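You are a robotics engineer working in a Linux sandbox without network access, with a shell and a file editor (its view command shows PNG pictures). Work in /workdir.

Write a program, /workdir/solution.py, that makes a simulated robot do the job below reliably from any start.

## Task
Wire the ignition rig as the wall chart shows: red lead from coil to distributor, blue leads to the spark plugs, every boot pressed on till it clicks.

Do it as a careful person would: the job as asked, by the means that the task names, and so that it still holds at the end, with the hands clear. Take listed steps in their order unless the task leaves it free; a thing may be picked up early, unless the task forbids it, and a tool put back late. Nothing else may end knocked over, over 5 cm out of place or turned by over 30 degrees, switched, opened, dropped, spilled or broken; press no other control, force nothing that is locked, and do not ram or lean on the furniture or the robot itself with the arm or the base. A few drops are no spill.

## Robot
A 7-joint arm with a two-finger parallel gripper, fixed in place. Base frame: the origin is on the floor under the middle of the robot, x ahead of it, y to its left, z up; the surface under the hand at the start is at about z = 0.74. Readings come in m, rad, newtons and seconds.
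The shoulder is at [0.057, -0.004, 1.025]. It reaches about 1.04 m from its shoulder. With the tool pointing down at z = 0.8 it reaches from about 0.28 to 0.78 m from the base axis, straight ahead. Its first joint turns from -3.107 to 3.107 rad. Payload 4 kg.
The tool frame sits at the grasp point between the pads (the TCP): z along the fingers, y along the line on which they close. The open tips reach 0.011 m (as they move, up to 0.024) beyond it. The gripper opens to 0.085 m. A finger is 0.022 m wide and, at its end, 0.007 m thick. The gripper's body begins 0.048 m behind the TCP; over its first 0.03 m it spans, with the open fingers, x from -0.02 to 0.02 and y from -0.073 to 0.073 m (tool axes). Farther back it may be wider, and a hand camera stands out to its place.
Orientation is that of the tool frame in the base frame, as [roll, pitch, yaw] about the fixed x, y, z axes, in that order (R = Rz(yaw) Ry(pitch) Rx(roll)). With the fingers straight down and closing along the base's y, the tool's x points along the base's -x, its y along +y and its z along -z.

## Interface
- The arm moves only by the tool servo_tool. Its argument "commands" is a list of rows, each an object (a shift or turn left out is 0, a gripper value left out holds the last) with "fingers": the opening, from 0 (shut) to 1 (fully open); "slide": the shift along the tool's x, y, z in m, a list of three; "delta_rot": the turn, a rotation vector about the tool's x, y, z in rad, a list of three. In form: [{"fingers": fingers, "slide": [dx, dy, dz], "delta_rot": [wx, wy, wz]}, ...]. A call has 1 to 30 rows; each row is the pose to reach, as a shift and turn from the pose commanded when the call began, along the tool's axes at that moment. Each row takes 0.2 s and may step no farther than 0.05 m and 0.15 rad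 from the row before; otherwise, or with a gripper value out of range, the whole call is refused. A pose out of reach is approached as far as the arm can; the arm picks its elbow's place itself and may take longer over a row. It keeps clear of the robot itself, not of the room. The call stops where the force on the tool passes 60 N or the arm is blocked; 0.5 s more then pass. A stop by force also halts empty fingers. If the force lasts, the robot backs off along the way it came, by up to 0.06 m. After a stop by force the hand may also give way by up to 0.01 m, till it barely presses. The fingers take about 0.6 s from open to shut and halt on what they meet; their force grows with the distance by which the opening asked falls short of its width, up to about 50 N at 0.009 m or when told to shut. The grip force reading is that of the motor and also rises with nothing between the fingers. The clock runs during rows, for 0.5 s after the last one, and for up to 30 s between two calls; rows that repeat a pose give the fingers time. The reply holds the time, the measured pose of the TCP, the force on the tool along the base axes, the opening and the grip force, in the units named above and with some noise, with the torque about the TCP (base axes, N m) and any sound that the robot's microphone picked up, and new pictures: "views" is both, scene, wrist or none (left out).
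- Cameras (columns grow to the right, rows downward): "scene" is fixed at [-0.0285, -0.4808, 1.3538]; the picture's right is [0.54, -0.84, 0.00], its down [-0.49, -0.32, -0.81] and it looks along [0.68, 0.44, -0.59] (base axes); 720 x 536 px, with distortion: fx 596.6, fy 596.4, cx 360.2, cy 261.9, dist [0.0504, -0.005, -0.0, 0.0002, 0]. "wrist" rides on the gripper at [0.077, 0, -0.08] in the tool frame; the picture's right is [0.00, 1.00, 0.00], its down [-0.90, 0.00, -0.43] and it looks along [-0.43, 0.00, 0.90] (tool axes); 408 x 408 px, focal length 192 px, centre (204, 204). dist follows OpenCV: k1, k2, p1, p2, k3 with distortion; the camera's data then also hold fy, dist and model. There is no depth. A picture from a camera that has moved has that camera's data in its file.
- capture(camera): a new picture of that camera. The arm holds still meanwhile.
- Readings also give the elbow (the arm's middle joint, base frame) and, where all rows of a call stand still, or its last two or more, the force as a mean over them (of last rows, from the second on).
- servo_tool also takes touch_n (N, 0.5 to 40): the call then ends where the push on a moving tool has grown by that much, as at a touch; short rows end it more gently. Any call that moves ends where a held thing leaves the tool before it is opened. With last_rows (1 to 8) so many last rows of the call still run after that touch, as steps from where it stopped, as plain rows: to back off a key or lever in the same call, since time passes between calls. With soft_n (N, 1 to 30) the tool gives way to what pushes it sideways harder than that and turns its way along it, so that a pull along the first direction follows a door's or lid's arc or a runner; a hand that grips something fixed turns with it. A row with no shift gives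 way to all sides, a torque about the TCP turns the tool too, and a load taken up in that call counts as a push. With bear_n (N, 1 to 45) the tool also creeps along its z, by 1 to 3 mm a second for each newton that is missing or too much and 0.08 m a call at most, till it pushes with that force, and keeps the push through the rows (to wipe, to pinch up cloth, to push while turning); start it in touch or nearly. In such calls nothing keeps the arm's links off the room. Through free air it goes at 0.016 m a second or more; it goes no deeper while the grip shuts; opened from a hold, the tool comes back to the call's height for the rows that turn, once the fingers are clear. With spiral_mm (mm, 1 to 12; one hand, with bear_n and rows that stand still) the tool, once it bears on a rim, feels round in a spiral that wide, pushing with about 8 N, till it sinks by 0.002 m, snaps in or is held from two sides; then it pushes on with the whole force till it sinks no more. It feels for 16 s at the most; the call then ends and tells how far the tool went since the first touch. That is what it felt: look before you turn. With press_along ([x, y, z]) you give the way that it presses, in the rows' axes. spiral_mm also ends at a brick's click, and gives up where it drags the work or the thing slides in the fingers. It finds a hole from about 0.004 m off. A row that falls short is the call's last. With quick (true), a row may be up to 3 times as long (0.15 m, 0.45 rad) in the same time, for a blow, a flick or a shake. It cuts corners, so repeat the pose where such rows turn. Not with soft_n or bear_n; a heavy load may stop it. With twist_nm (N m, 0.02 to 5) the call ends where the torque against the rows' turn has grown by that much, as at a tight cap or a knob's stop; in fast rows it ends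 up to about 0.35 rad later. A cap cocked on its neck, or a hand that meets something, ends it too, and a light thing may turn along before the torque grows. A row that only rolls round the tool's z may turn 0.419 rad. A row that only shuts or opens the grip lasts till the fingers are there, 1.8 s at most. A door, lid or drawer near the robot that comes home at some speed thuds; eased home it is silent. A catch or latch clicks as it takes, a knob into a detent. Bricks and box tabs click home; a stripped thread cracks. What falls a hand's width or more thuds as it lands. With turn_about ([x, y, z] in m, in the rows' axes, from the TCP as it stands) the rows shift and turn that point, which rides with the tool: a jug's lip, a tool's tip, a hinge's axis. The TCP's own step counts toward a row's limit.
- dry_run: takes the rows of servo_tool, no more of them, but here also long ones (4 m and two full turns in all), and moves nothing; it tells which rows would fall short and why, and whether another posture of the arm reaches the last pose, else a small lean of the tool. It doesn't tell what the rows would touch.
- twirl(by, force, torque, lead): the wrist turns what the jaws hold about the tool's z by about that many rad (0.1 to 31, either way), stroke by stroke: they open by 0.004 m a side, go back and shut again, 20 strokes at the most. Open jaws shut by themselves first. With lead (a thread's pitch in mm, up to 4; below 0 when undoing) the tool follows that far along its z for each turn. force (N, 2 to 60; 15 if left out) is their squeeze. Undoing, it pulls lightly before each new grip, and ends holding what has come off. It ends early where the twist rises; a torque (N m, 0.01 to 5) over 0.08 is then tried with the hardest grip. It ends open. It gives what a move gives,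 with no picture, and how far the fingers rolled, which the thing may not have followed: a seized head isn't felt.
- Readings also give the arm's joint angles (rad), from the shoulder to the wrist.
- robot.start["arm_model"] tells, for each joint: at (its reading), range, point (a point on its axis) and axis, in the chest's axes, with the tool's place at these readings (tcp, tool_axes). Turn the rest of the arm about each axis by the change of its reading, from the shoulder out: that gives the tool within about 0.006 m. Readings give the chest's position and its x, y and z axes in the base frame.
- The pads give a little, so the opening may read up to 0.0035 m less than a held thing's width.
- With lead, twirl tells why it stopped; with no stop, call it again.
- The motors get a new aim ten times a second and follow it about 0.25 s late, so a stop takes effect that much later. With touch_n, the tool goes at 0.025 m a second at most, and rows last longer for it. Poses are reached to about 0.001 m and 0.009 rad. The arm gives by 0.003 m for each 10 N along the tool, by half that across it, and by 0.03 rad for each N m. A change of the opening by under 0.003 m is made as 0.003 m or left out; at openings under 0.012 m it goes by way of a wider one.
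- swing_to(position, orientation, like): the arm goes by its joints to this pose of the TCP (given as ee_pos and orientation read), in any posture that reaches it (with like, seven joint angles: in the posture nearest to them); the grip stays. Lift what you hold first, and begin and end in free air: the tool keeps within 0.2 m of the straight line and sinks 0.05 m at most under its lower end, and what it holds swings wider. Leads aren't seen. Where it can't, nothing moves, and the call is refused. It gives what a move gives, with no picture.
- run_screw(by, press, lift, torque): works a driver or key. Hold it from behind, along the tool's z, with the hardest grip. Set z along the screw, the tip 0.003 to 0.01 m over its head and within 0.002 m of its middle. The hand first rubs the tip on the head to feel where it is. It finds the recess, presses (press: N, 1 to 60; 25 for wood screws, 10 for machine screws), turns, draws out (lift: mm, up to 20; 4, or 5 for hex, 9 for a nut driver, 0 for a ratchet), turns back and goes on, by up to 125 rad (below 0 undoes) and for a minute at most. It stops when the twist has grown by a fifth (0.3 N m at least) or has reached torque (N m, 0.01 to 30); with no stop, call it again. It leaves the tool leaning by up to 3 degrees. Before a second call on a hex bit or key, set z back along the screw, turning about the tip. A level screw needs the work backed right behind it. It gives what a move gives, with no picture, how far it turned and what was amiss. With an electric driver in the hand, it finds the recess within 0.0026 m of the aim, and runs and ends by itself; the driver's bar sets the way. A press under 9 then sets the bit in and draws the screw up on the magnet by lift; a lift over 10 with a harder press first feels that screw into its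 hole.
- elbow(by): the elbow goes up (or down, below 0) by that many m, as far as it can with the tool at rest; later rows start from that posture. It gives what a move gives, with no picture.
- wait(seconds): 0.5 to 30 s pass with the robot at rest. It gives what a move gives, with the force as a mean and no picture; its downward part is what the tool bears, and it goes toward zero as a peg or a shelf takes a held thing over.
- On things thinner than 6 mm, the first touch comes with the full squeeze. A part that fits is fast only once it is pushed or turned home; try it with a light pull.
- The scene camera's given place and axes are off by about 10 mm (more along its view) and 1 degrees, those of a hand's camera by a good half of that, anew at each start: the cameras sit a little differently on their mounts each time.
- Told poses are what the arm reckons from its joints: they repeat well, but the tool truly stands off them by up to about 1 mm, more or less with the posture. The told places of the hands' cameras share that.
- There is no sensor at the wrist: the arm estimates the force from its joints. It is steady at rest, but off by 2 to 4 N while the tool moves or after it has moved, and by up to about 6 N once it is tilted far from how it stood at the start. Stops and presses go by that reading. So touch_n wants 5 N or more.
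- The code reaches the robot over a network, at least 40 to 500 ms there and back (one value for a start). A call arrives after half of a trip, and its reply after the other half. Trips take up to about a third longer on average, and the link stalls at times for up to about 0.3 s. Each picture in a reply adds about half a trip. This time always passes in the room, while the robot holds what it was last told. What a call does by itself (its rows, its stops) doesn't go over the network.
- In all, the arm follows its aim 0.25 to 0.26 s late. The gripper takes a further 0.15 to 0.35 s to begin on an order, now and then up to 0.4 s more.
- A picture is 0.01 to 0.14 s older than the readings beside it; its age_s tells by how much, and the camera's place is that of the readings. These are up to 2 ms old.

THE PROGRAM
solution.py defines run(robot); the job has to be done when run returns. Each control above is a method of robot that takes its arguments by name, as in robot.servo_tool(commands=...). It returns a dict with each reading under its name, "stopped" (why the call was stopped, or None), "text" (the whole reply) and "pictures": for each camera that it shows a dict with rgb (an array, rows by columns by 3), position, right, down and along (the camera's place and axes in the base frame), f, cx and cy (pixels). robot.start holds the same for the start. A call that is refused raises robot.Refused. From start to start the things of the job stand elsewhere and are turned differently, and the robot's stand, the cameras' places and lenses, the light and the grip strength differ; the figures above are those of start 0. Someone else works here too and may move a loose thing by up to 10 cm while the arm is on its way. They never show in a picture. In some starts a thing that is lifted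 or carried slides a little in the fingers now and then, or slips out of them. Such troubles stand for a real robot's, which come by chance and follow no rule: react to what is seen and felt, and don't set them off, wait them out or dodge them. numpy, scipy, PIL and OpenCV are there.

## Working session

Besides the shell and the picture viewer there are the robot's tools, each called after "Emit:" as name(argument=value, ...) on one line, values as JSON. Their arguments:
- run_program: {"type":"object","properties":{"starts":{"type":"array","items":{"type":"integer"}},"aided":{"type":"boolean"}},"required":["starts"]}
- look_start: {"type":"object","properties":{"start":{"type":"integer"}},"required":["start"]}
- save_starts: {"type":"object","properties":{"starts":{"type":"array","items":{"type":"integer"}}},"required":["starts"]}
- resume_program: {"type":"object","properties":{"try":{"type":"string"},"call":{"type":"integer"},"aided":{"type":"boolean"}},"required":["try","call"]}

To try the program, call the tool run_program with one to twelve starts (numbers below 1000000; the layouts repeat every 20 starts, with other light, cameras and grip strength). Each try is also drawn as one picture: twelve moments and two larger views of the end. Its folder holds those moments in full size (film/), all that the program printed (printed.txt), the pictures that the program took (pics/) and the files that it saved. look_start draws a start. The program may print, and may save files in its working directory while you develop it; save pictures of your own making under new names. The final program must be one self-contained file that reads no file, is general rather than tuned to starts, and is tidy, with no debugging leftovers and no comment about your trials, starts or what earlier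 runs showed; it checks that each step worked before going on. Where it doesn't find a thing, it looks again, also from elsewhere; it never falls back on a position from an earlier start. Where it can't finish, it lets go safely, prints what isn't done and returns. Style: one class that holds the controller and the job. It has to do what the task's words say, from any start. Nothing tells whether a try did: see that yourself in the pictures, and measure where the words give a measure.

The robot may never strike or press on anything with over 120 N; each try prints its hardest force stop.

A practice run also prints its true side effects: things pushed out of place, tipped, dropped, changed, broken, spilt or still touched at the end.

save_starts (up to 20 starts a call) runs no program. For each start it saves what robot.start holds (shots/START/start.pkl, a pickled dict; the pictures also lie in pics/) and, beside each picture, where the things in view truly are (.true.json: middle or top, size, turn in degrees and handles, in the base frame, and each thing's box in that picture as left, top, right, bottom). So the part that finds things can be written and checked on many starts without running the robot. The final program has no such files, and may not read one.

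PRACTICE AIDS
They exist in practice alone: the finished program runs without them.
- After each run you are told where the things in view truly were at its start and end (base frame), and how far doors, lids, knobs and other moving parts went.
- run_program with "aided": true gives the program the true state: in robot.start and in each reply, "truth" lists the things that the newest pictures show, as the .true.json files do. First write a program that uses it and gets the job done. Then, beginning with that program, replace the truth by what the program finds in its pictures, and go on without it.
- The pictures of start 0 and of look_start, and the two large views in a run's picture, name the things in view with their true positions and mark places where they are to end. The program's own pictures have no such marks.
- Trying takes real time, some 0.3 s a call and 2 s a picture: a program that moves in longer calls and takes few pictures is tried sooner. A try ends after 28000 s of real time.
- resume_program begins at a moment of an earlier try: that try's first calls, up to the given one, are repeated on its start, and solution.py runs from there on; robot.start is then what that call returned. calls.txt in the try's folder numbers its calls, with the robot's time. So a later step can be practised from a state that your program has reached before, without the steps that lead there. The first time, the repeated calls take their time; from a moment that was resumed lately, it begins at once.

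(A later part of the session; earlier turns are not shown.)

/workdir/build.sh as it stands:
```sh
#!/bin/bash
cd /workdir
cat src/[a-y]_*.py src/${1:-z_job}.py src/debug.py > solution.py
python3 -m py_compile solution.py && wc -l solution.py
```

View /workdir/runs/015_start15/film.png

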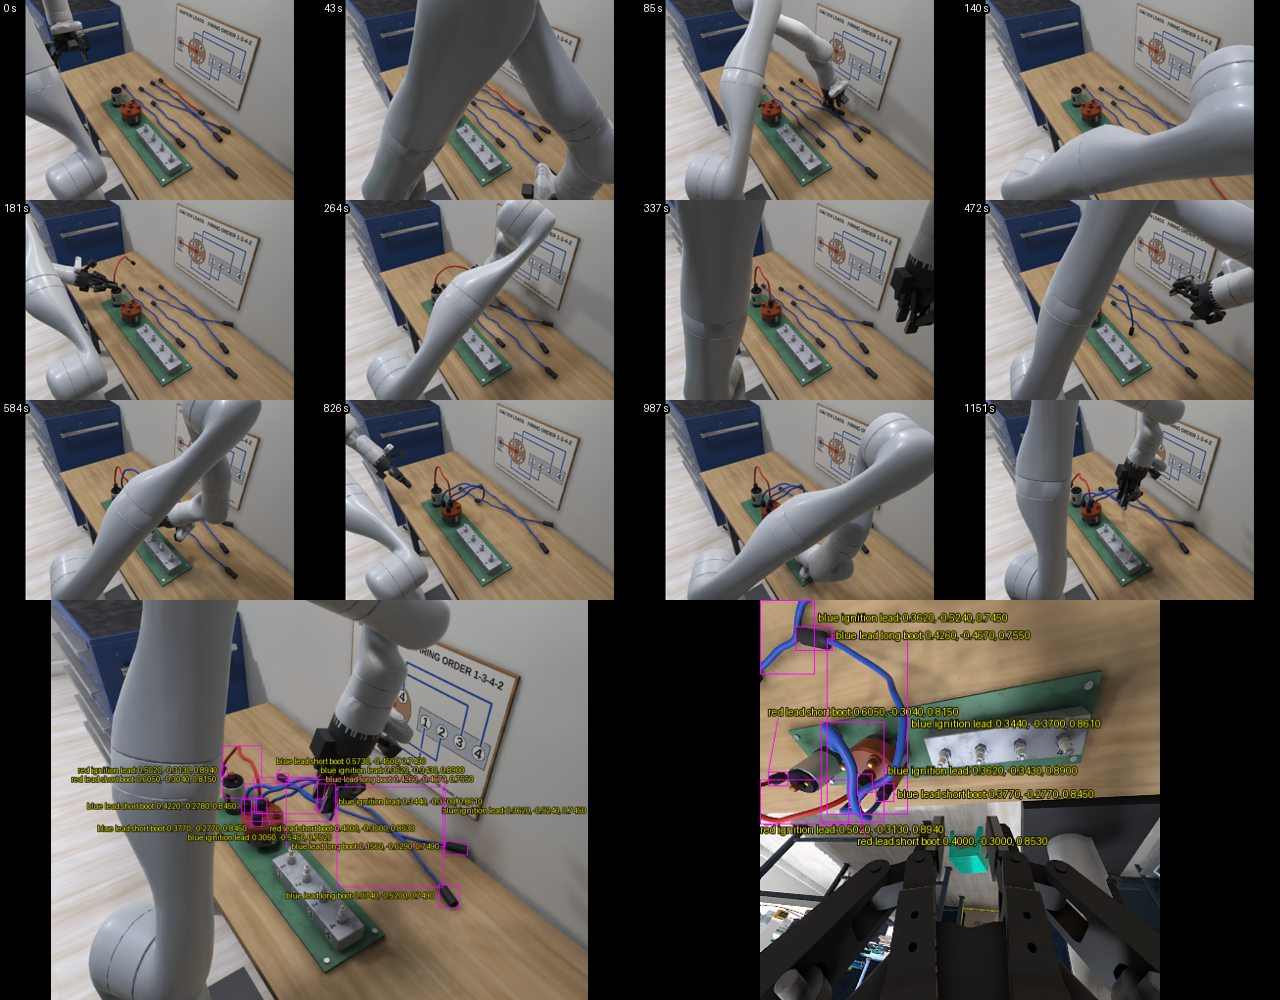

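```bash
cd /workdir; ./build.sh; wc -l solution.py; cat src/e_handle.py
```

```text
1538 solution.py
1538 solution.py

    # ------------------------------------------------------------------ planning grips

    def rate_poses(self, position, axes, away, gap, obstacles, backs=(0.0, 0.3, 0.6, 1.0)):
        """The risk of having the hand at these poses with this opening and of drawing it back; inf if it cannot be."""
        position, axes, away = position.reshape(-1, 3), axes.reshape(-1, 3, 3), away.reshape(-1, 3)
        strain = np.maximum(self.posture(position, axes).strain, self.posture(position + STAND_OFF * away, axes).strain)
        risk = np.where(strain < 0, 3 * np.clip(strain + 0.25, 0, None), np.inf)
        worst = np.zeros(len(risk))
        for back in backs:
            left = np.flatnonzero(np.isfinite(risk + worst))
            if len(left):
                hard, soft = self.clearances(position[left] + back * STAND_OFF * away[left], axes[left], hand_spheres(gap), obstacles)
                pads, body = hard[:, :PADS].min(1), hard[:, PADS:].min(1)
                found = 80 * np.clip(0.015 - body, 0, None) + 50 * np.clip(0.018 - soft[:, PADS:].min(1), 0, None)
                found += 450 * np.clip(0.003 - soft[:, :PADS].min(1), 0, None)
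                worst[left] = np.maximum(worst[left], np.where((pads > 0.0012) & (body > 0.004), found, np.inf))
        return risk + worst

    def tries_at(self, boot):
        return sum(np.linalg.norm(place - boot.mouth) < 0.012 for place in self.tried)

    def rate_grips(self, boot, rolls=np.radians(np.arange(0, 360, 10)), openings=OPENINGS, lead=None):
        """For each side of a boot and each hold: the risk of taking it so, the opening, and the boot's frames.

        The closing fingers may push the given lead aside. Where the hand has been before, other grips get their turn.
        """
        ways = holds(boot.length)
        frames = frame(boot.axis, UP + [1e-3, 0, 0]) @ turn(rolls[:, None] * UP)
        position, axes = held_pose(ways, boot.mouth, frames[:, None])
        away = unit(frames[:, None, :, 0] - axes[..., 2])
        closed = self.rate_poses(position, axes, away, GRIP_GAP, self.obstacles(boot, lead), backs=(0.0,))
        risks = [self.rate_poses(position + lag(gap) * axes[..., 2], axes, away, gap, self.obstacles(boot)) for gap, _ in openings]
        risks = (np.maximum(closed, risks) + np.array(openings)[:, 1:]).reshape(len(openings), len(frames), -1)
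        return Record(risk=risks.min(0) + ways.cost + self.tries_at(boot) * self.random.uniform(1.0, 3.0, risks.shape[1:]),
                      gap=np.array(openings)[risks.argmin(0), 0], frames=frames, roll=self.posture(position, axes).roll)

    def far_end(self, cord, boot, post):
        """Where the tail of a lead's other boot will be once this one is on the post."""
        other = other_boot(cord, boot)
        tail = other.mouth - other.length * other.axis
        if other.post:
            return tail
        return np.r_[(POSTS[post] + 0.63 * CORD_LENGTH[cord.colour] * unit((tail - POSTS[post]) * [1, 1, 0]))[:2], 0.775]

    def own_arch(self, cord, boot, post, swing=0.0):
        """The shape that a lead's cord will have with this boot on the post, swung about the post by this angle."""
        seat = self.seated_boot(post)
        start = seat.mouth + seat.length * UP
        end = start + turn(swing * UP) @ (self.far_end(cord, boot, post) - start)
        return arch(start, UP, end, UP, CORD_LENGTH[cord.colour])

    def rate_pressings(self, cord, boot, post):
        """For each side of the post and each hold: the risk of pressing the boot on from there."""
        frames = frame(-UP, heading(np.radians(np.arange(0, 360, 10))))
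        position, axes = held_pose(holds(boot.length), self.seated_boot(post).mouth, frames[:, None])
        away = unit(frames[:, None, :, 0] - axes[..., 2])
        seated, loose, cords = self.obstacles(cord=cord)
        own = self.cloud([resample(self.own_arch(cord, boot, post), 0.004)])
        obstacles = (seated, loose, lambda points: np.minimum(cords(points), own(points) + 0.004))
        risk = np.maximum(self.rate_poses(position, axes, away, GRIP_GAP, obstacles, backs=(0.0,)),
                          self.rate_poses(position, axes, away, RELEASE_GAP, obstacles)).reshape(len(frames), -1)
        return Record(risk=risk, frames=frames, roll=self.posture(position, axes).roll)

    def plan_pressing(self, cord, boot, post):
        """The best way to take a boot to a post: its risk, the grip, and the sides of the post in order of merit."""
        grips, pressings = self.rate_grips(boot), self.rate_pressings(cord, boot, post)
        other = other_boot(cord, boot)
        before = azimuth(other.mouth - boot.mouth)
        swing = wrap(azimuth(self.far_end(cord, boot, post) - POSTS[post]) - before)
        twists = to_state(np.tile(boot.mouth, (len(grips.frames), 1)), grips.frames)[:, 5]
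        sides = azimuth(pressings.frames[..., 0])
        spin = swing + (sides - before - swing) % (2 * np.pi) - ((twists - before) % (2 * np.pi))[:, None]
        risk = grips.risk[:, None] + pressings.risk + ((0.2 if other.post else 0.04) * (spin - 1.7 * swing) ** 2)[..., None]
        orbit = wrap(azimuth(POSTS[post] - self.shoulder) - azimuth(boot.mouth - self.shoulder))
        risk[abs(pressings.roll - grips.roll[:, None] - spin[..., None] + orbit) > 2.6] = np.inf
        roll, _, hold = np.unravel_index(risk.argmin(), risk.shape)
        order = np.argsort(risk[roll, :, hold])
        order = order[risk[roll, order, hold] < risk.min() + 2]
        plan = self.make_grip(boot, grips, roll, hold, risk.min())
        plan.spins, plan.cord, plan.end = spin[roll, order], cord, boot
        plan.excess = plan.risk - min(pressings.risk.min(), 9.0) - 0.7
        self.note("plan", post, boot.mouth, boot.axis, "risk", round(plan.risk, 2), "grip", round(grips.risk[roll, hold], 2), "slant", np.degrees(np.arccos(plan.axes[2, 2])).round(),
                  "side", np.sign(plan.axes[2, 0] + plan.axes[0, 0]), "depth", plan.depth, "gap", plan.gap, "e0", np.degrees(twists[roll]).round(), "e1", np.degrees(sides[order[:1]]).round(), "spin", np.degrees(plan.spins[:1]).round(), "swing", np.degrees(swing).round())
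        return plan

    @staticmethod
    def make_grip(boot, grips, roll, hold, risk):
        ways = holds(boot.length)
        return Record(risk=risk, boot=boot, side=grips.frames[roll][:, 0], gap=grips.gap[roll, hold],
                      width=GRIP_GAP if boot.length else PINCH_GAP, overhang=0.0, way=1,
                      roll=grips.roll[roll, hold], offset=ways.offset[hold], axes=ways.axes[hold], depth=ways.depth[hold])

    # ------------------------------------------------------------------ handling a boot

    def boot_pose(self, grip):
        """The pose of the boot in the hand."""
        axes = self.aim[1] @ grip.axes.T
        return self.aim[0] - axes @ grip.offset, axes

    def forget(self, cord, guesses):
        """Put guesses in the place of a lead that is being moved."""
        self.cords = [other for other in self.cords if other is not cord]
        self.boots = [other for other in self.boots if not any(other is own for own in cord.boots)]
        self.guesses = guesses

    def check_grip(self):
        if abs(self.reply["finger_gap"] - self.grip.width) > 0.0028:
            raise Trouble("the lead is not between the fingers")

    def inspect(self, boot):
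        """Place a boot exactly by pictures from close by."""
        first = len(self.views)
        self.look(self.boot_core(boot)[[0, -1]], 2, ranges=(0.13, 0.22), margin=0.025)
        boot.views = self.views[first:]
        self.refit(boot, 0.012)

    def refit(self, boot, slack):
        """Fit a boot anew with its close views, once the latest has shown that it is still there."""
        fitted = self.fit_boot(boot, boot.views)
        there = self.evidence(self.boot_core(fitted), "dark", 0.005, self.views[-1:]).mean()
        moved = np.linalg.norm(self.boot_core(fitted).mean(0) - self.boot_core(boot).mean(0))
        self.note("refit", round(fitted.quality, 2), "there", round(there, 2), "moved", round(moved * 1000, 1), "turned", np.degrees(np.arccos(min(1, fitted.axis @ boot.axis))).round(1), "doubt", round(fitted.doubt * 1000, 2))
        if there < -0.1 or moved > slack:
            raise Trouble("the boot is not where it was")
        vars(boot).update(vars(self.fit_boot(fitted, gates=(0.003, 0.002, 0.0015))))

    def take(self, grip):
        """Close the fingers on a boot or a cord, after a last look from just before it."""
        boot = grip.boot

        def pose(back, gap=grip.gap):
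            position, axes = held_pose(grip, boot.mouth, frame(boot.axis, grip.side))
            return position + lag(gap) * axes[:, 2] + back * unit(frame(boot.axis, grip.side)[:, 0] - axes[:, 2]), axes

        self.tried.append(boot.mouth)
        self.unwind()
        try:
            self.travel(*pose(STAND_OFF), gap=grip.gap, rest=2)
        except Trouble:
            self.go_to_rest()
            self.travel(*pose(STAND_OFF), gap=grip.gap, rest=2)
        self.take_view()
        if boot.length:
            boot.views = boot.views + self.views[-1:]
            self.refit(boot, 0.005)
        elif self.evidence(boot.piece, grip.cord.colour, 0.007, self.views[-1:]).mean() < -0.4:
            raise Trouble("the cord is not where it was")
        grip.back = (pose(STAND_OFF)[0] - pose(0.0)[0]) @ pose(0.0)[1]
        grip.route, self.grip = None, grip
        if not self.follow([to_state(*pose(back)) for back in (0.6 * STAND_OFF, 0.008)], speed=0.012):
            raise Trouble("the hand was stopped before the lead")
        self.follow(to_state(*pose(0.0 if boot.length else -0.001)), speed=0.004, touch_n=8)
        short = (self.position - pose(0.0)[0]) @ frame(boot.axis, grip.side)[:, 0]
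        self.note("at boot", ((self.position - pose(0.0)[0]) * 1000).round(1), self.force.round(1), self.joints.round(1))
        if short > max(grip.depth - 0.0025, 0.0025):
            raise Trouble("something is under the fingers")
        for gap in np.arange(grip.gap - 0.01, 0.03, -0.01) if lag(grip.gap) else ():
            self.follow(to_state(*pose(-0.001, gap)), gap=gap, rest=2)
        self.set_gap(0.0)
        grip.offset = (self.aim[0] - boot.mouth) @ frame(boot.axis, grip.side)
        self.note("closed", self.reply["finger_gap"], self.reply["gripper_force"], self.force.round(1))
        self.check_grip()

    def carry(self, grip, goals, lift=0.035):
        """Lift what is held and take it to the first of these states that can be reached."""
        cord, other = grip.cord, other_boot(grip.cord, grip.end)
        start = to_state(*self.boot_pose(grip)) + [0, -0.02 * (grip.boot.mouth[1] > self.wall - 0.07), lift, 0, 0, 0]
        stub = np.arange(0.009 - grip.overhang, grip.boot.length + 0.05, 0.009)
        radii = np.where(stub + grip.overhang < grip.end.length, BOOT_RADIUS, CORD_RADIUS)
        load = (-grip.way * stub[:, None] * UP - grip.offset) @ grip.axes
        spheres = np.vstack([hand_spheres(GRIP_GAP), np.c_[load, radii]])

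        def beyond_ends(values, allowed):
            return np.clip(values - np.maximum(values[:, [0, -1]].max(1, keepdims=True), allowed), 0, None).max(1)

        def strain(states):
            """The risk of winding the cord round the hand, of tugging at a seated boot, or of lifting a loose one."""
            mouths, axes = from_state(states)
            towards = (other.mouth - mouths) * [1, 1, 0]
            winding = 10 * beyond_ends(dot(unit(towards), axes[..., 0]), 0.4)
            if not other.post:
                return winding + 12 * beyond_ends(mouths[..., 2], 0.91)
            span = mouths - grip.way * (grip.boot.length + 0.04) * axes[..., 2] - (other.mouth + (other.length + 0.04) * UP)
            free = CORD_LENGTH[cord.colour] - max(grip.overhang - grip.end.length, 0) - 0.11
            return (winding + 300 * beyond_ends(np.linalg.norm(span, axis=-1), free)
                    + 60 * beyond_ends(-np.linalg.norm(towards, axis=-1), -0.11))

        for goal in goals:
            route = self.plan_route(start, goal[None], spheres, self.obstacles(cord=cord), grip, strain)
            if route is not None:
                grip.route = np.vstack([to_state(*self.aim), route])
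                arrived = self.follow(grip.route, speed=0.025, rest=1, touch_n=min(6 + 6 * self.tries_at(grip.boot), 30))
                self.raise_elbow()
                self.take_stock()
                self.check_grip()
                if not arrived:
                    raise Trouble("the lead caught on its way")
                return
        raise Trouble("no way to carry the lead")

    def put_back(self):
        """Take a lead that is still in the fingers back the way it came."""
        grip = self.grip
        if grip is not None and grip.route is not None and self.reply["finger_gap"] > 0.5 * grip.width:
            misses = np.linalg.norm(grip.route[:, :3] - self.position, axis=1)
            misses += 0.1 * np.linalg.norm(turn_vector(from_state(grip.route)[1] @ self.axes.T), axis=1)
            if misses.argmin() == 0 or self.follow(grip.route[misses.argmin():0:-1], speed=0.025, touch_n=20):
                self.follow(grip.route[0] + [0, 0, 0.002, 0, 0, 0], speed=0.004, touch_n=8)
            self.guesses = [grip.cord.points]

    def press_on(self, grip, post):
        """Feel for the post below the held boot, and push the boot on, twisting it a little, until it clicks."""
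        seat, axes = self.seated_boot(post).mouth, self.boot_pose(grip)[1]
        twists = turn(np.radians([4, 4, -4, -4, 0, 0, 0])[:, None] * UP) @ axes
        for width in (5, 10):
            self.follow(to_state(*held_pose(grip, POSTS[post] + 0.003 * UP, axes)), speed=0.008, rest=1)
            self.check_grip()
            self.take_view()
            self.clicked = False
            self.servo([{}] * 4, bear_n=15, spiral_mm=width, press_along=(-UP @ self.aim[1]).tolist())
            self.take_stock()
            mouth = self.boot_pose(grip)[0]
            self.note("felt", post, ((mouth - seat) * 1000).round(1), self.reply.get("the tool went since the first touch"), np.degrees(turn_vector(self.boot_pose(grip)[1] @ axes.T)).round(1), str(self.reply["stopped"])[17:50])
            entered = "sank" in str(self.reply["stopped"]) or mouth[2] < seat[2] + 0.007
            for push in np.arange(0.006, 0.04, 0.003) if entered else ():
                if self.clicked or not self.run_rows(*held_pose(grip, mouth - push * UP, twists)):
                    break
                if self.force[2] > 44 or (self.position - axes @ grip.offset)[2] < seat[2] - 0.007:
                    break
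            self.note("pressed", post, self.clicked, ((self.position - axes @ grip.offset - seat) * 1000).round(1), self.force.round(1), self.reply["finger_gap"])
            self.follow(to_state(self.position, self.aim[1]), speed=0.01)
            if self.clicked:
                return True
            self.check_grip()
            self.shift((POSTS[post][2] + 0.008 - self.boot_pose(grip)[0][2]) * UP, speed=0.008, rest=1)
            self.take_stock()
        return False

    def let_go(self):
        """Open the fingers and draw the hand back."""
        grip, self.grip = self.grip, None
        if grip is not None:
            self.set_gap(max(RELEASE_GAP, self.gap))
            self.take_stock()
            self.shift(self.aim[1] @ grip.back, speed=0.015, rest=1)
            self.take_stock()

    def connect(self, grip, post):
        """Take a boot and press it onto its post."""
        cord = grip.cord
        self.snap("take " + post)
        self.take(grip)
        twist = to_state(*self.boot_pose(grip))[5]
        self.carry(grip, [np.r_[POSTS[post] + 0.022 * UP, 0, 0, twist + spin] for spin in grip.spins[:8:2]])
        swing = 0.15 if any(end.post for end in cord.boots) else 0.6 if cord.colour == "blue" else 2.4
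        self.forget(cord, [self.own_arch(cord, grip.boot, post, angle) for angle in np.linspace(-swing, swing, 9)])
        if not self.press_on(grip, post):
            raise Trouble("the boot did not click")
        self.seated.append(post)
        self.detours = 0
        self.let_go()
```

```bash
cd /workdir; cat src/f_room.py src/z_job.py src/debug.py
```

```text
    # ------------------------------------------------------------------ making room

    def unfinished(self):
        return [cord for cord in self.cords if not cord.boots[1].post]

    @staticmethod
    def ends_to_take(cord):
        """The boots of an unfinished lead that can be the next to go on."""
        return cord.boots[1:] if cord.boots[0].post else [boot for boot in cord.boots if boot.length == SHORT]

    @staticmethod
    def course(cord, boot, spacing=0.01):
        """A whole lead as a line of points that begins at this boot's mouth."""
        line = resample(np.vstack([cord.boots[0].mouth, cord.points, cord.boots[1].mouth]), spacing)
        return line if boot is cord.boots[0] else line[::-1]

    def lies_over(self, cord, other):
        """Whether a lead lies on top of another."""
        upper, lower = (self.course(lead, lead.boots[0], 0.002) for lead in (cord, other))
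        gaps = upper[:, None] - lower
        heights = gaps[np.linalg.norm(gaps[..., :2], axis=-1) < 0.005][:, 2]
        heights = heights[abs(heights) < 0.03]
        return len(heights) > 0 and heights.mean() > 0.001

    def tangle(self, cord, boot, move=None):
        """How much other leads crowd a boot, and how much they weigh on its lead; after each of the moves, if given."""
        def line_of(lead, end):
            if move is None or lead is not move.cord:
                return self.course(lead, end)
            return move.lines if end is move.boot else move.lines[:, ::-1]

        line, crowding, weight = line_of(cord, boot), 0.0, 0.0
        for other in self.unfinished():
            if other is not cord:
                theirs = line_of(other, other.boots[0])
                gaps = np.hypot(*(line[..., :, None, i] - theirs[..., None, :, i] for i in (0, 1)))
                on_top = other is move.cord if move and (move.cord is cord or move.cord is other) else self.lies_over(other, cord)
                near = gaps[..., :int(100 * boot.length) + 1, :].min((-1, -2))
                crowding = crowding + (150 if on_top else 100) * np.clip(0.03 - near, 0, None) + (gaps.min(-1) < 0.03).mean(-1)
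                to_end, along = np.arange(gaps.shape[-2])[::-1, None], np.arange(gaps.shape[-1])
                overhang = np.minimum(to_end, np.minimum(along, along[::-1])).clip(2, 12) / 12
                weight = weight + 4 * on_top * ((gaps < 0.008) * overhang).max((-1, -2))
        return Record(crowding=crowding, weight=weight, line=line)

    def hindrance(self, cord, boot, move=None):
        """A quick estimate of how hard it is to take a lead by this boot; after each of the moves, if given."""
        tangle = self.tangle(cord, boot, move)
        mouth, inner, far = (tangle.line[..., i, :] * [1, 1, 0] for i in (0, 3, -1))
        wrist = mouth + 0.17 * unit(inner - mouth) - self.shoulder * [1, 1, 0]
        return (tangle.crowding + tangle.weight + 60 * np.clip(0.03 - off_board(mouth), 0, 0.03)
                + 2000 * np.clip(mouth[..., 1] - self.wall + 0.1, 0, 0.055) ** 2
                + 30 * np.clip(np.linalg.norm(wrist, axis=-1) - 0.7, 0, 0.25)
                + 15 * np.clip(0.14 - far[..., 1], 0, None) * (not cord.boots[0].post))

    def hardship(self, plans, move=None):
        """How hard the easiest of these plans is, and in part the later work; after each of the moves, if given."""
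        now = reduce(np.minimum, [self.hindrance(plan.cord, plan.end, move) + plan.unexplained * (not move or move.cord is not plan.cord)
                                  for plan in plans])
        return now + 0.2 * sum(reduce(np.minimum, [self.hindrance(cord, boot, move) for boot in self.ends_to_take(cord)])
                               for cord in self.unfinished())

    def moves(self, cord, boot):
        """The lines that a lead can be drawn into by this boot, and what speaks against each. A loose lead trails like a rod."""
        line, anchor = self.course(cord, boot), other_boot(cord, boot).post
        places = grid(np.arange(BENCH_END - 0.03, -0.4, -0.04), np.arange(self.front + 0.06, self.wall - 0.07, 0.025), [BENCH_TOP + 0.015])
        pull, length = (places - line[0]) * [1, 1, 0], 0.01 * (len(line) - 1)
        distance = np.linalg.norm(pull, axis=1)
        if anchor:
            ends = np.tile(np.r_[line[-1, :2], places[0, 2]], (len(places), 1))
            span = (np.linalg.norm(places - ends, axis=1) - boot.length) / CORD_LENGTH[cord.colour]
            possible = (span > 0.45) & (span < 0.7)
            cost = 100 * (span - 0.6) ** 2 + 4 * np.linalg.norm(places - POSTS[PARTNER[anchor]], axis=1)
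        else:
            angle = wrap(azimuth(line[0] - line[-1]) - azimuth(pull))
            shares = np.array([[0.25], [0.5], [0.75], [1.0]])
            trail = heading(azimuth(pull) + 2 * np.arctan(np.tan(angle / 2) * np.exp(-shares * distance / length)))
            track = places - (1 - shares[..., None]) * pull - length * trail
            ends, possible, cost = track[-1], abs(angle) < 1.9, 1.5 * (off_board(track) < 0.01).any(0)
        lines = np.linspace(places, ends, len(line), axis=1)
        cost = cost + 0.5 * distance + 3 * (off_board(lines[:, :8 if anchor else None]) < 0.015).any(1)
        possible &= (distance > 0.04) & (off_board(places) > 0.025) & (ends[:, 1] > self.front + 0.03) & (abs(ends[:, 0]) < BENCH_END)
        return Record(cord=cord, boot=boot, lines=lines[possible], cost=cost[possible])

    def grips_at(self, cord, boot, overhang):
        """The best ways to take a lead by this boot, or by its cord at this distance from the boot's mouth."""
        if overhang:
            line, index = self.course(cord, boot, 0.004), int(overhang / 0.004)
            point, axis = line[index], unit(line[index - 3] - line[index + 3])
            if point[2] < BENCH_TOP + CORD_RADIUS + 0.003:
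                point, axis = np.r_[point[:2], BENCH_TOP + CORD_RADIUS], unit(axis * [1, 1, 0])
            rated = []
            for (skew, gap), side, way in product(SKEWS, (1, -1), (1, -1)):
                if skew or side > 0:
                    spot = Record(mouth=point, axis=turn(side * skew * frame(axis, UP)[:, 0]) @ (way * axis), length=0.0,
                                  piece=line[index - 3:index + 4], way=way)
                    rolls = np.zeros(1) if skew else np.radians(np.arange(0, 360, 20))
                    rated.append((spot, self.rate_grips(spot, rolls, [(gap, skew)], cord)))
        else:
            rated = [(boot, self.rate_grips(boot))]
        found = [(grips.risk[roll, hold], spot, grips, roll, hold)
                 for spot, grips in rated for hold, roll in enumerate(grips.risk.argmin(0)) if np.isfinite(grips.risk[roll, hold])]
        chosen = [self.make_grip(spot, grips, roll, hold, risk) for risk, spot, grips, roll, hold in sorted(found, key=lambda row: row[0])[:14]]
        for grip in chosen:
            grip.cord, grip.end, grip.overhang, grip.way = cord, boot, overhang, grip.boot.way if overhang else 1
        return chosen

    def plan_move(self, plans):
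        """The grip and the place for the move of a lead that helps one of these plans most, and by how much it does."""
        for plan in plans:
            plan.unexplained = max(min(plan.excess, 7.0) + plan.weight - self.hindrance(plan.cord, plan.end), 0.0)
        before, options = self.hardship(plans), []
        for cord in self.unfinished():
            for boot in cord.boots:
                move = self.moves(cord, boot) if not boot.post else None
                if move and len(move.lines):
                    cost = move.cost + self.hardship(plans, move) - before + 0.5 * self.tangle(cord, boot).weight
                    best = np.argsort(cost)[:40]
                    options += [(cost[best] + (0.5 + 4 * overhang if overhang else 0.0), move.lines[best], cord, boot, overhang)
                                for overhang in np.r_[0.0, boot.length + np.array([0.015, 0.04, 0.07, 0.1, 0.14])]]
        best = Record(gain=-np.inf)
        for cost, lines, cord, boot, overhang in sorted(options, key=lambda option: option[0][0]):
            if -cost[0] - 0.25 < best.gain:
                break
            ways = unit(lines[:, 0] - lines[:, -1])
            places, obstacles = lines[:, 0] - overhang * ways, self.obstacles(cord=cord)
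            for grip in self.grips_at(cord, boot, overhang):
                frames = frame(ways * grip.way, UP)
                position, axes = held_pose(grip, places, frames)
                risk = self.rate_poses(position, axes, unit(UP - axes[..., 2]), RELEASE_GAP, obstacles)
                risk[abs(self.posture(position, axes).roll - grip.roll) > 2.6] = np.inf
                gain = -(cost + 0.5 * (grip.risk + risk) + 0.1 * grip.risk ** 2)
                if gain.max() > best.gain:
                    i = gain.argmax()
                    best = Record(gain=gain[i], grip=grip, place=places[i], frame=frames[i], line=lines[i], way=ways[i])
        if np.isfinite(best.gain): g = best.grip; self.note("move?", "gain", round(best.gain, 2), "before", round(before, 2), g.cord.colour, g.end.mouth, "overhang", g.overhang, "risk", round(g.risk, 2), "gap", g.gap, "slant", np.degrees(np.arccos(g.axes[2, 2])).round(), "depth", g.depth, "to", best.line[0, :2], best.line[-1, :2])
        return best

    def relocate(self, move):
        """Take a lead, draw it to its new place and lay it down."""
        grip = move.grip
        self.detours += 1
        self.note("relocate")
        if not grip.overhang:
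            self.inspect(grip.boot)
        self.snap("move")
        self.take(grip)
        goal = to_state(move.place + 0.06 * UP - 0.015 * move.way, move.frame)
        twist = to_state(*self.boot_pose(grip))[5]
        goal[5] = twist + wrap(goal[5] - twist)
        self.carry(grip, [goal], lift=0.06)
        self.follow(to_state(*held_pose(grip, move.place, move.frame)), speed=0.01)
        self.forget(grip.cord, [move.line])
        self.let_go()

    # ------------------------------------------------------------------ the job

    def note(self, *words):
        pass

    def survey(self):
        """Look the bench over until all five leads are seen well, and check the boots that have been pressed on."""
        bench = grid(np.arange(-0.45, 0.5, 0.1), np.arange(-0.06, 0.33, 0.09), [0.75])
        for attempt in range(4):
            if attempt % 2 == 0:
                points = [resample(cord.points, 0.07) for cord in self.cords] + [POSTS[post][None] for post in self.seated]
                points += [resample(line, 0.03 * len(self.guesses)) for line in self.guesses]
                points += [bench] * (len(self.cords) + bool(self.guesses) < len(WIRING))
                self.views = []
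                self.look(np.vstack(points), 6, ranges=(0.26, 0.45), margin=0.05, gap=FULL_GAP)
            else:
                self.look(np.vstack(weak), 2, ranges=(0.18, 0.35), margin=0.04)
            if not self.bench_measured:
                self.measure_bench()
            self.seated = [post for colour, *posts in WIRING for post in posts
                           if post in self.seated and self.still_seated(colour, post)]
            self.find_leads()
            weak = [cord.points[::6] for cord in self.unfinished() if cord.score < (0.4 if cord.boots[0].post else 0.55)]
            weak += [boot.mouth[None] for cord in self.unfinished() for boot in cord.boots if boot.quality < 0.25]
            weak += [bench] * (len(self.cords) < len(WIRING))
            self.snap("survey")
            if not weak:
                break
        self.popped = False

    def fill(self, post, leads):
        """Put a boot of one of these leads on the post, or move a lead so that this gets easier."""
        def plan(cord, boot):
            grip = self.plan_pressing(cord, boot, post)
            grip.weight = self.tangle(cord, boot).weight
            return grip

        def made_room(best):
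            if best.excess + best.weight < 1.3 + 0.7 * self.detours:
                return False
            move = self.plan_move(plans)
            worth_it = move.gain > (0.3 * self.detours if best.risk < 7 + self.detours else -np.inf)
            if worth_it:
                self.relocate(move)
            return worth_it

        plans = [plan(cord, boot) for cord in leads for boot in self.ends_to_take(cord)]
        if not plans:
            raise Trouble("a lead was not found")
        best = min(plans, key=lambda grip: grip.risk + grip.weight + 2 * max(0.0, 0.6 - grip.end.quality))
        self.note("choice", best.end.mouth, [(round(p.excess, 1), round(p.weight, 1)) for p in plans])
        if made_room(best):
            return
        self.inspect(best.end)
        expected = best.risk
        vars(best).update(vars(plan(best.cord, best.end)))
        if best.risk > expected + 1 and made_room(best):
            return
        if not np.isfinite(best.risk):
            raise Trouble("a boot cannot be taken")
        self.connect(best, post)

    def next_step(self):
        """Do the next thing that the wiring lacks. Tells whether there was one."""
        for colour, *posts in WIRING:
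            empty = [post for post in posts if post not in self.seated]
            if empty:
                begun = None if len(empty) == 2 else PARTNER[empty[0]]
                self.fill(empty[0], [cord for cord in self.unfinished() if cord.colour == colour and cord.boots[0].post == begun])
                return True
        return False

    def work(self):
        for attempt in range(5):
            try:
                self.locate_rig(attempt)
                break
            except Trouble as trouble:
                self.note("TROUBLE", trouble)
        else:
            return print("Not done: the rig was not found, so no lead is wired.")
        troubles = 0
        for _ in range(30):
            try:
                self.survey()
                if not self.next_step():
                    break
            except Trouble as trouble:
                self.note("TROUBLE", trouble)
                self.snap("trouble")
                troubles += 1
                self.put_back()
                self.let_go()
                if troubles > 5:
                    break
        self.go_to_rest()
        print("seated", len(self.seated), "troubles", troubles)


def run(robot):
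    IgnitionWirer(robot).work()


# ---- development hooks ----
import pickle as _pk, time as _tm, traceback as _tb
np.set_printoptions(suppress=True, precision=4, linewidth=220, legacy="1.25")
_LOG = open('log.txt', 'w'); _SNAP = []; _PICS = []
def _note(self, *w): print('[%d t=%.0f cpu=%.0f]' % (self._n, self.reply['time_s'], _tm.process_time()), *w, file=_LOG, flush=True)
IgnitionWirer.note = _note; IgnitionWirer._n = 0
class _Spy:
    def __init__(s, r): s.r = r; s.start = r.start; s.Refused = r.Refused; s.w = None; s.calls = []
    def __getattr__(s, name):
        def f(**k):
            IgnitionWirer._n += 1
            rep = getattr(s.r, name)(**k)
            for c, p in rep.get('pictures', {}).items(): p['call'] = IgnitionWirer._n; _PICS.append((c, {a: b for a, b in p.items() if a != 'rgb'}))
            s.calls.append((name, {a: b for a, b in k.items() if a != 'commands'}, len(k.get('commands', [])), {a: b for a, b in rep.items() if a not in ('pictures', 'text')}))
            odd = {a: b for a, b in rep.items() if a == 'heard' or 'reach' in a or (a == 'stopped' and b and 'sank' not in b)}
            if odd and name != 'elbow' and list(odd) != ['heard']: s.w.note('   !', name, odd, rep.get('contact_force'))
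            return rep
        return f
def _NOVIEW(self): return {id(b.views): [] for c in self.cords for b in c.boots if hasattr(b, 'views')} | {id(b.views): [] for b in self.boots if hasattr(b, 'views')}
def _snap(self, tag):
    import copy
    _SNAP.append(dict(tag=tag, call=self._n, views=[v.picture.get('call', 0) for v in self.views], place=self.place.copy(), mount=self.mount.copy(), front=self.front, wall=self.wall,
        seated=list(self.seated), more=dict(gains=getattr(self,'gains',None), guesses=list(self.guesses), tried=list(self.tried), detours=self.detours), model=copy.deepcopy((self.cords, self.boots), _NOVIEW(self)), gap=self.gap, reply={a: b for a, b in self.reply.items() if a != 'pictures'}))
IgnitionWirer.snap = _snap
def run(robot):
    spy = _Spy(robot); w = spy.w = IgnitionWirer(spy)
    try: w.work()
    except Exception: w.note(_tb.format_exc()); print('CRASH')
    finally:
        w.snap('end')
        _pk.dump(dict(start=robot.start, snaps=_SNAP, pics=_PICS, calls=spy.calls), open('log.pkl', 'wb'))
def _wrap(name):
    f = getattr(IgnitionWirer, name)
    def g(self, *a, **k):
        try: return f(self, *a, **k)
        finally:
            if _SCENE: self.robot.capture(camera='scene'); self.note('scene after', name)
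    setattr(IgnitionWirer, name, g)
_SCENE = True
for _name in ('take', 'carry', 'press_on', 'let_go'): _wrap(_name)
```

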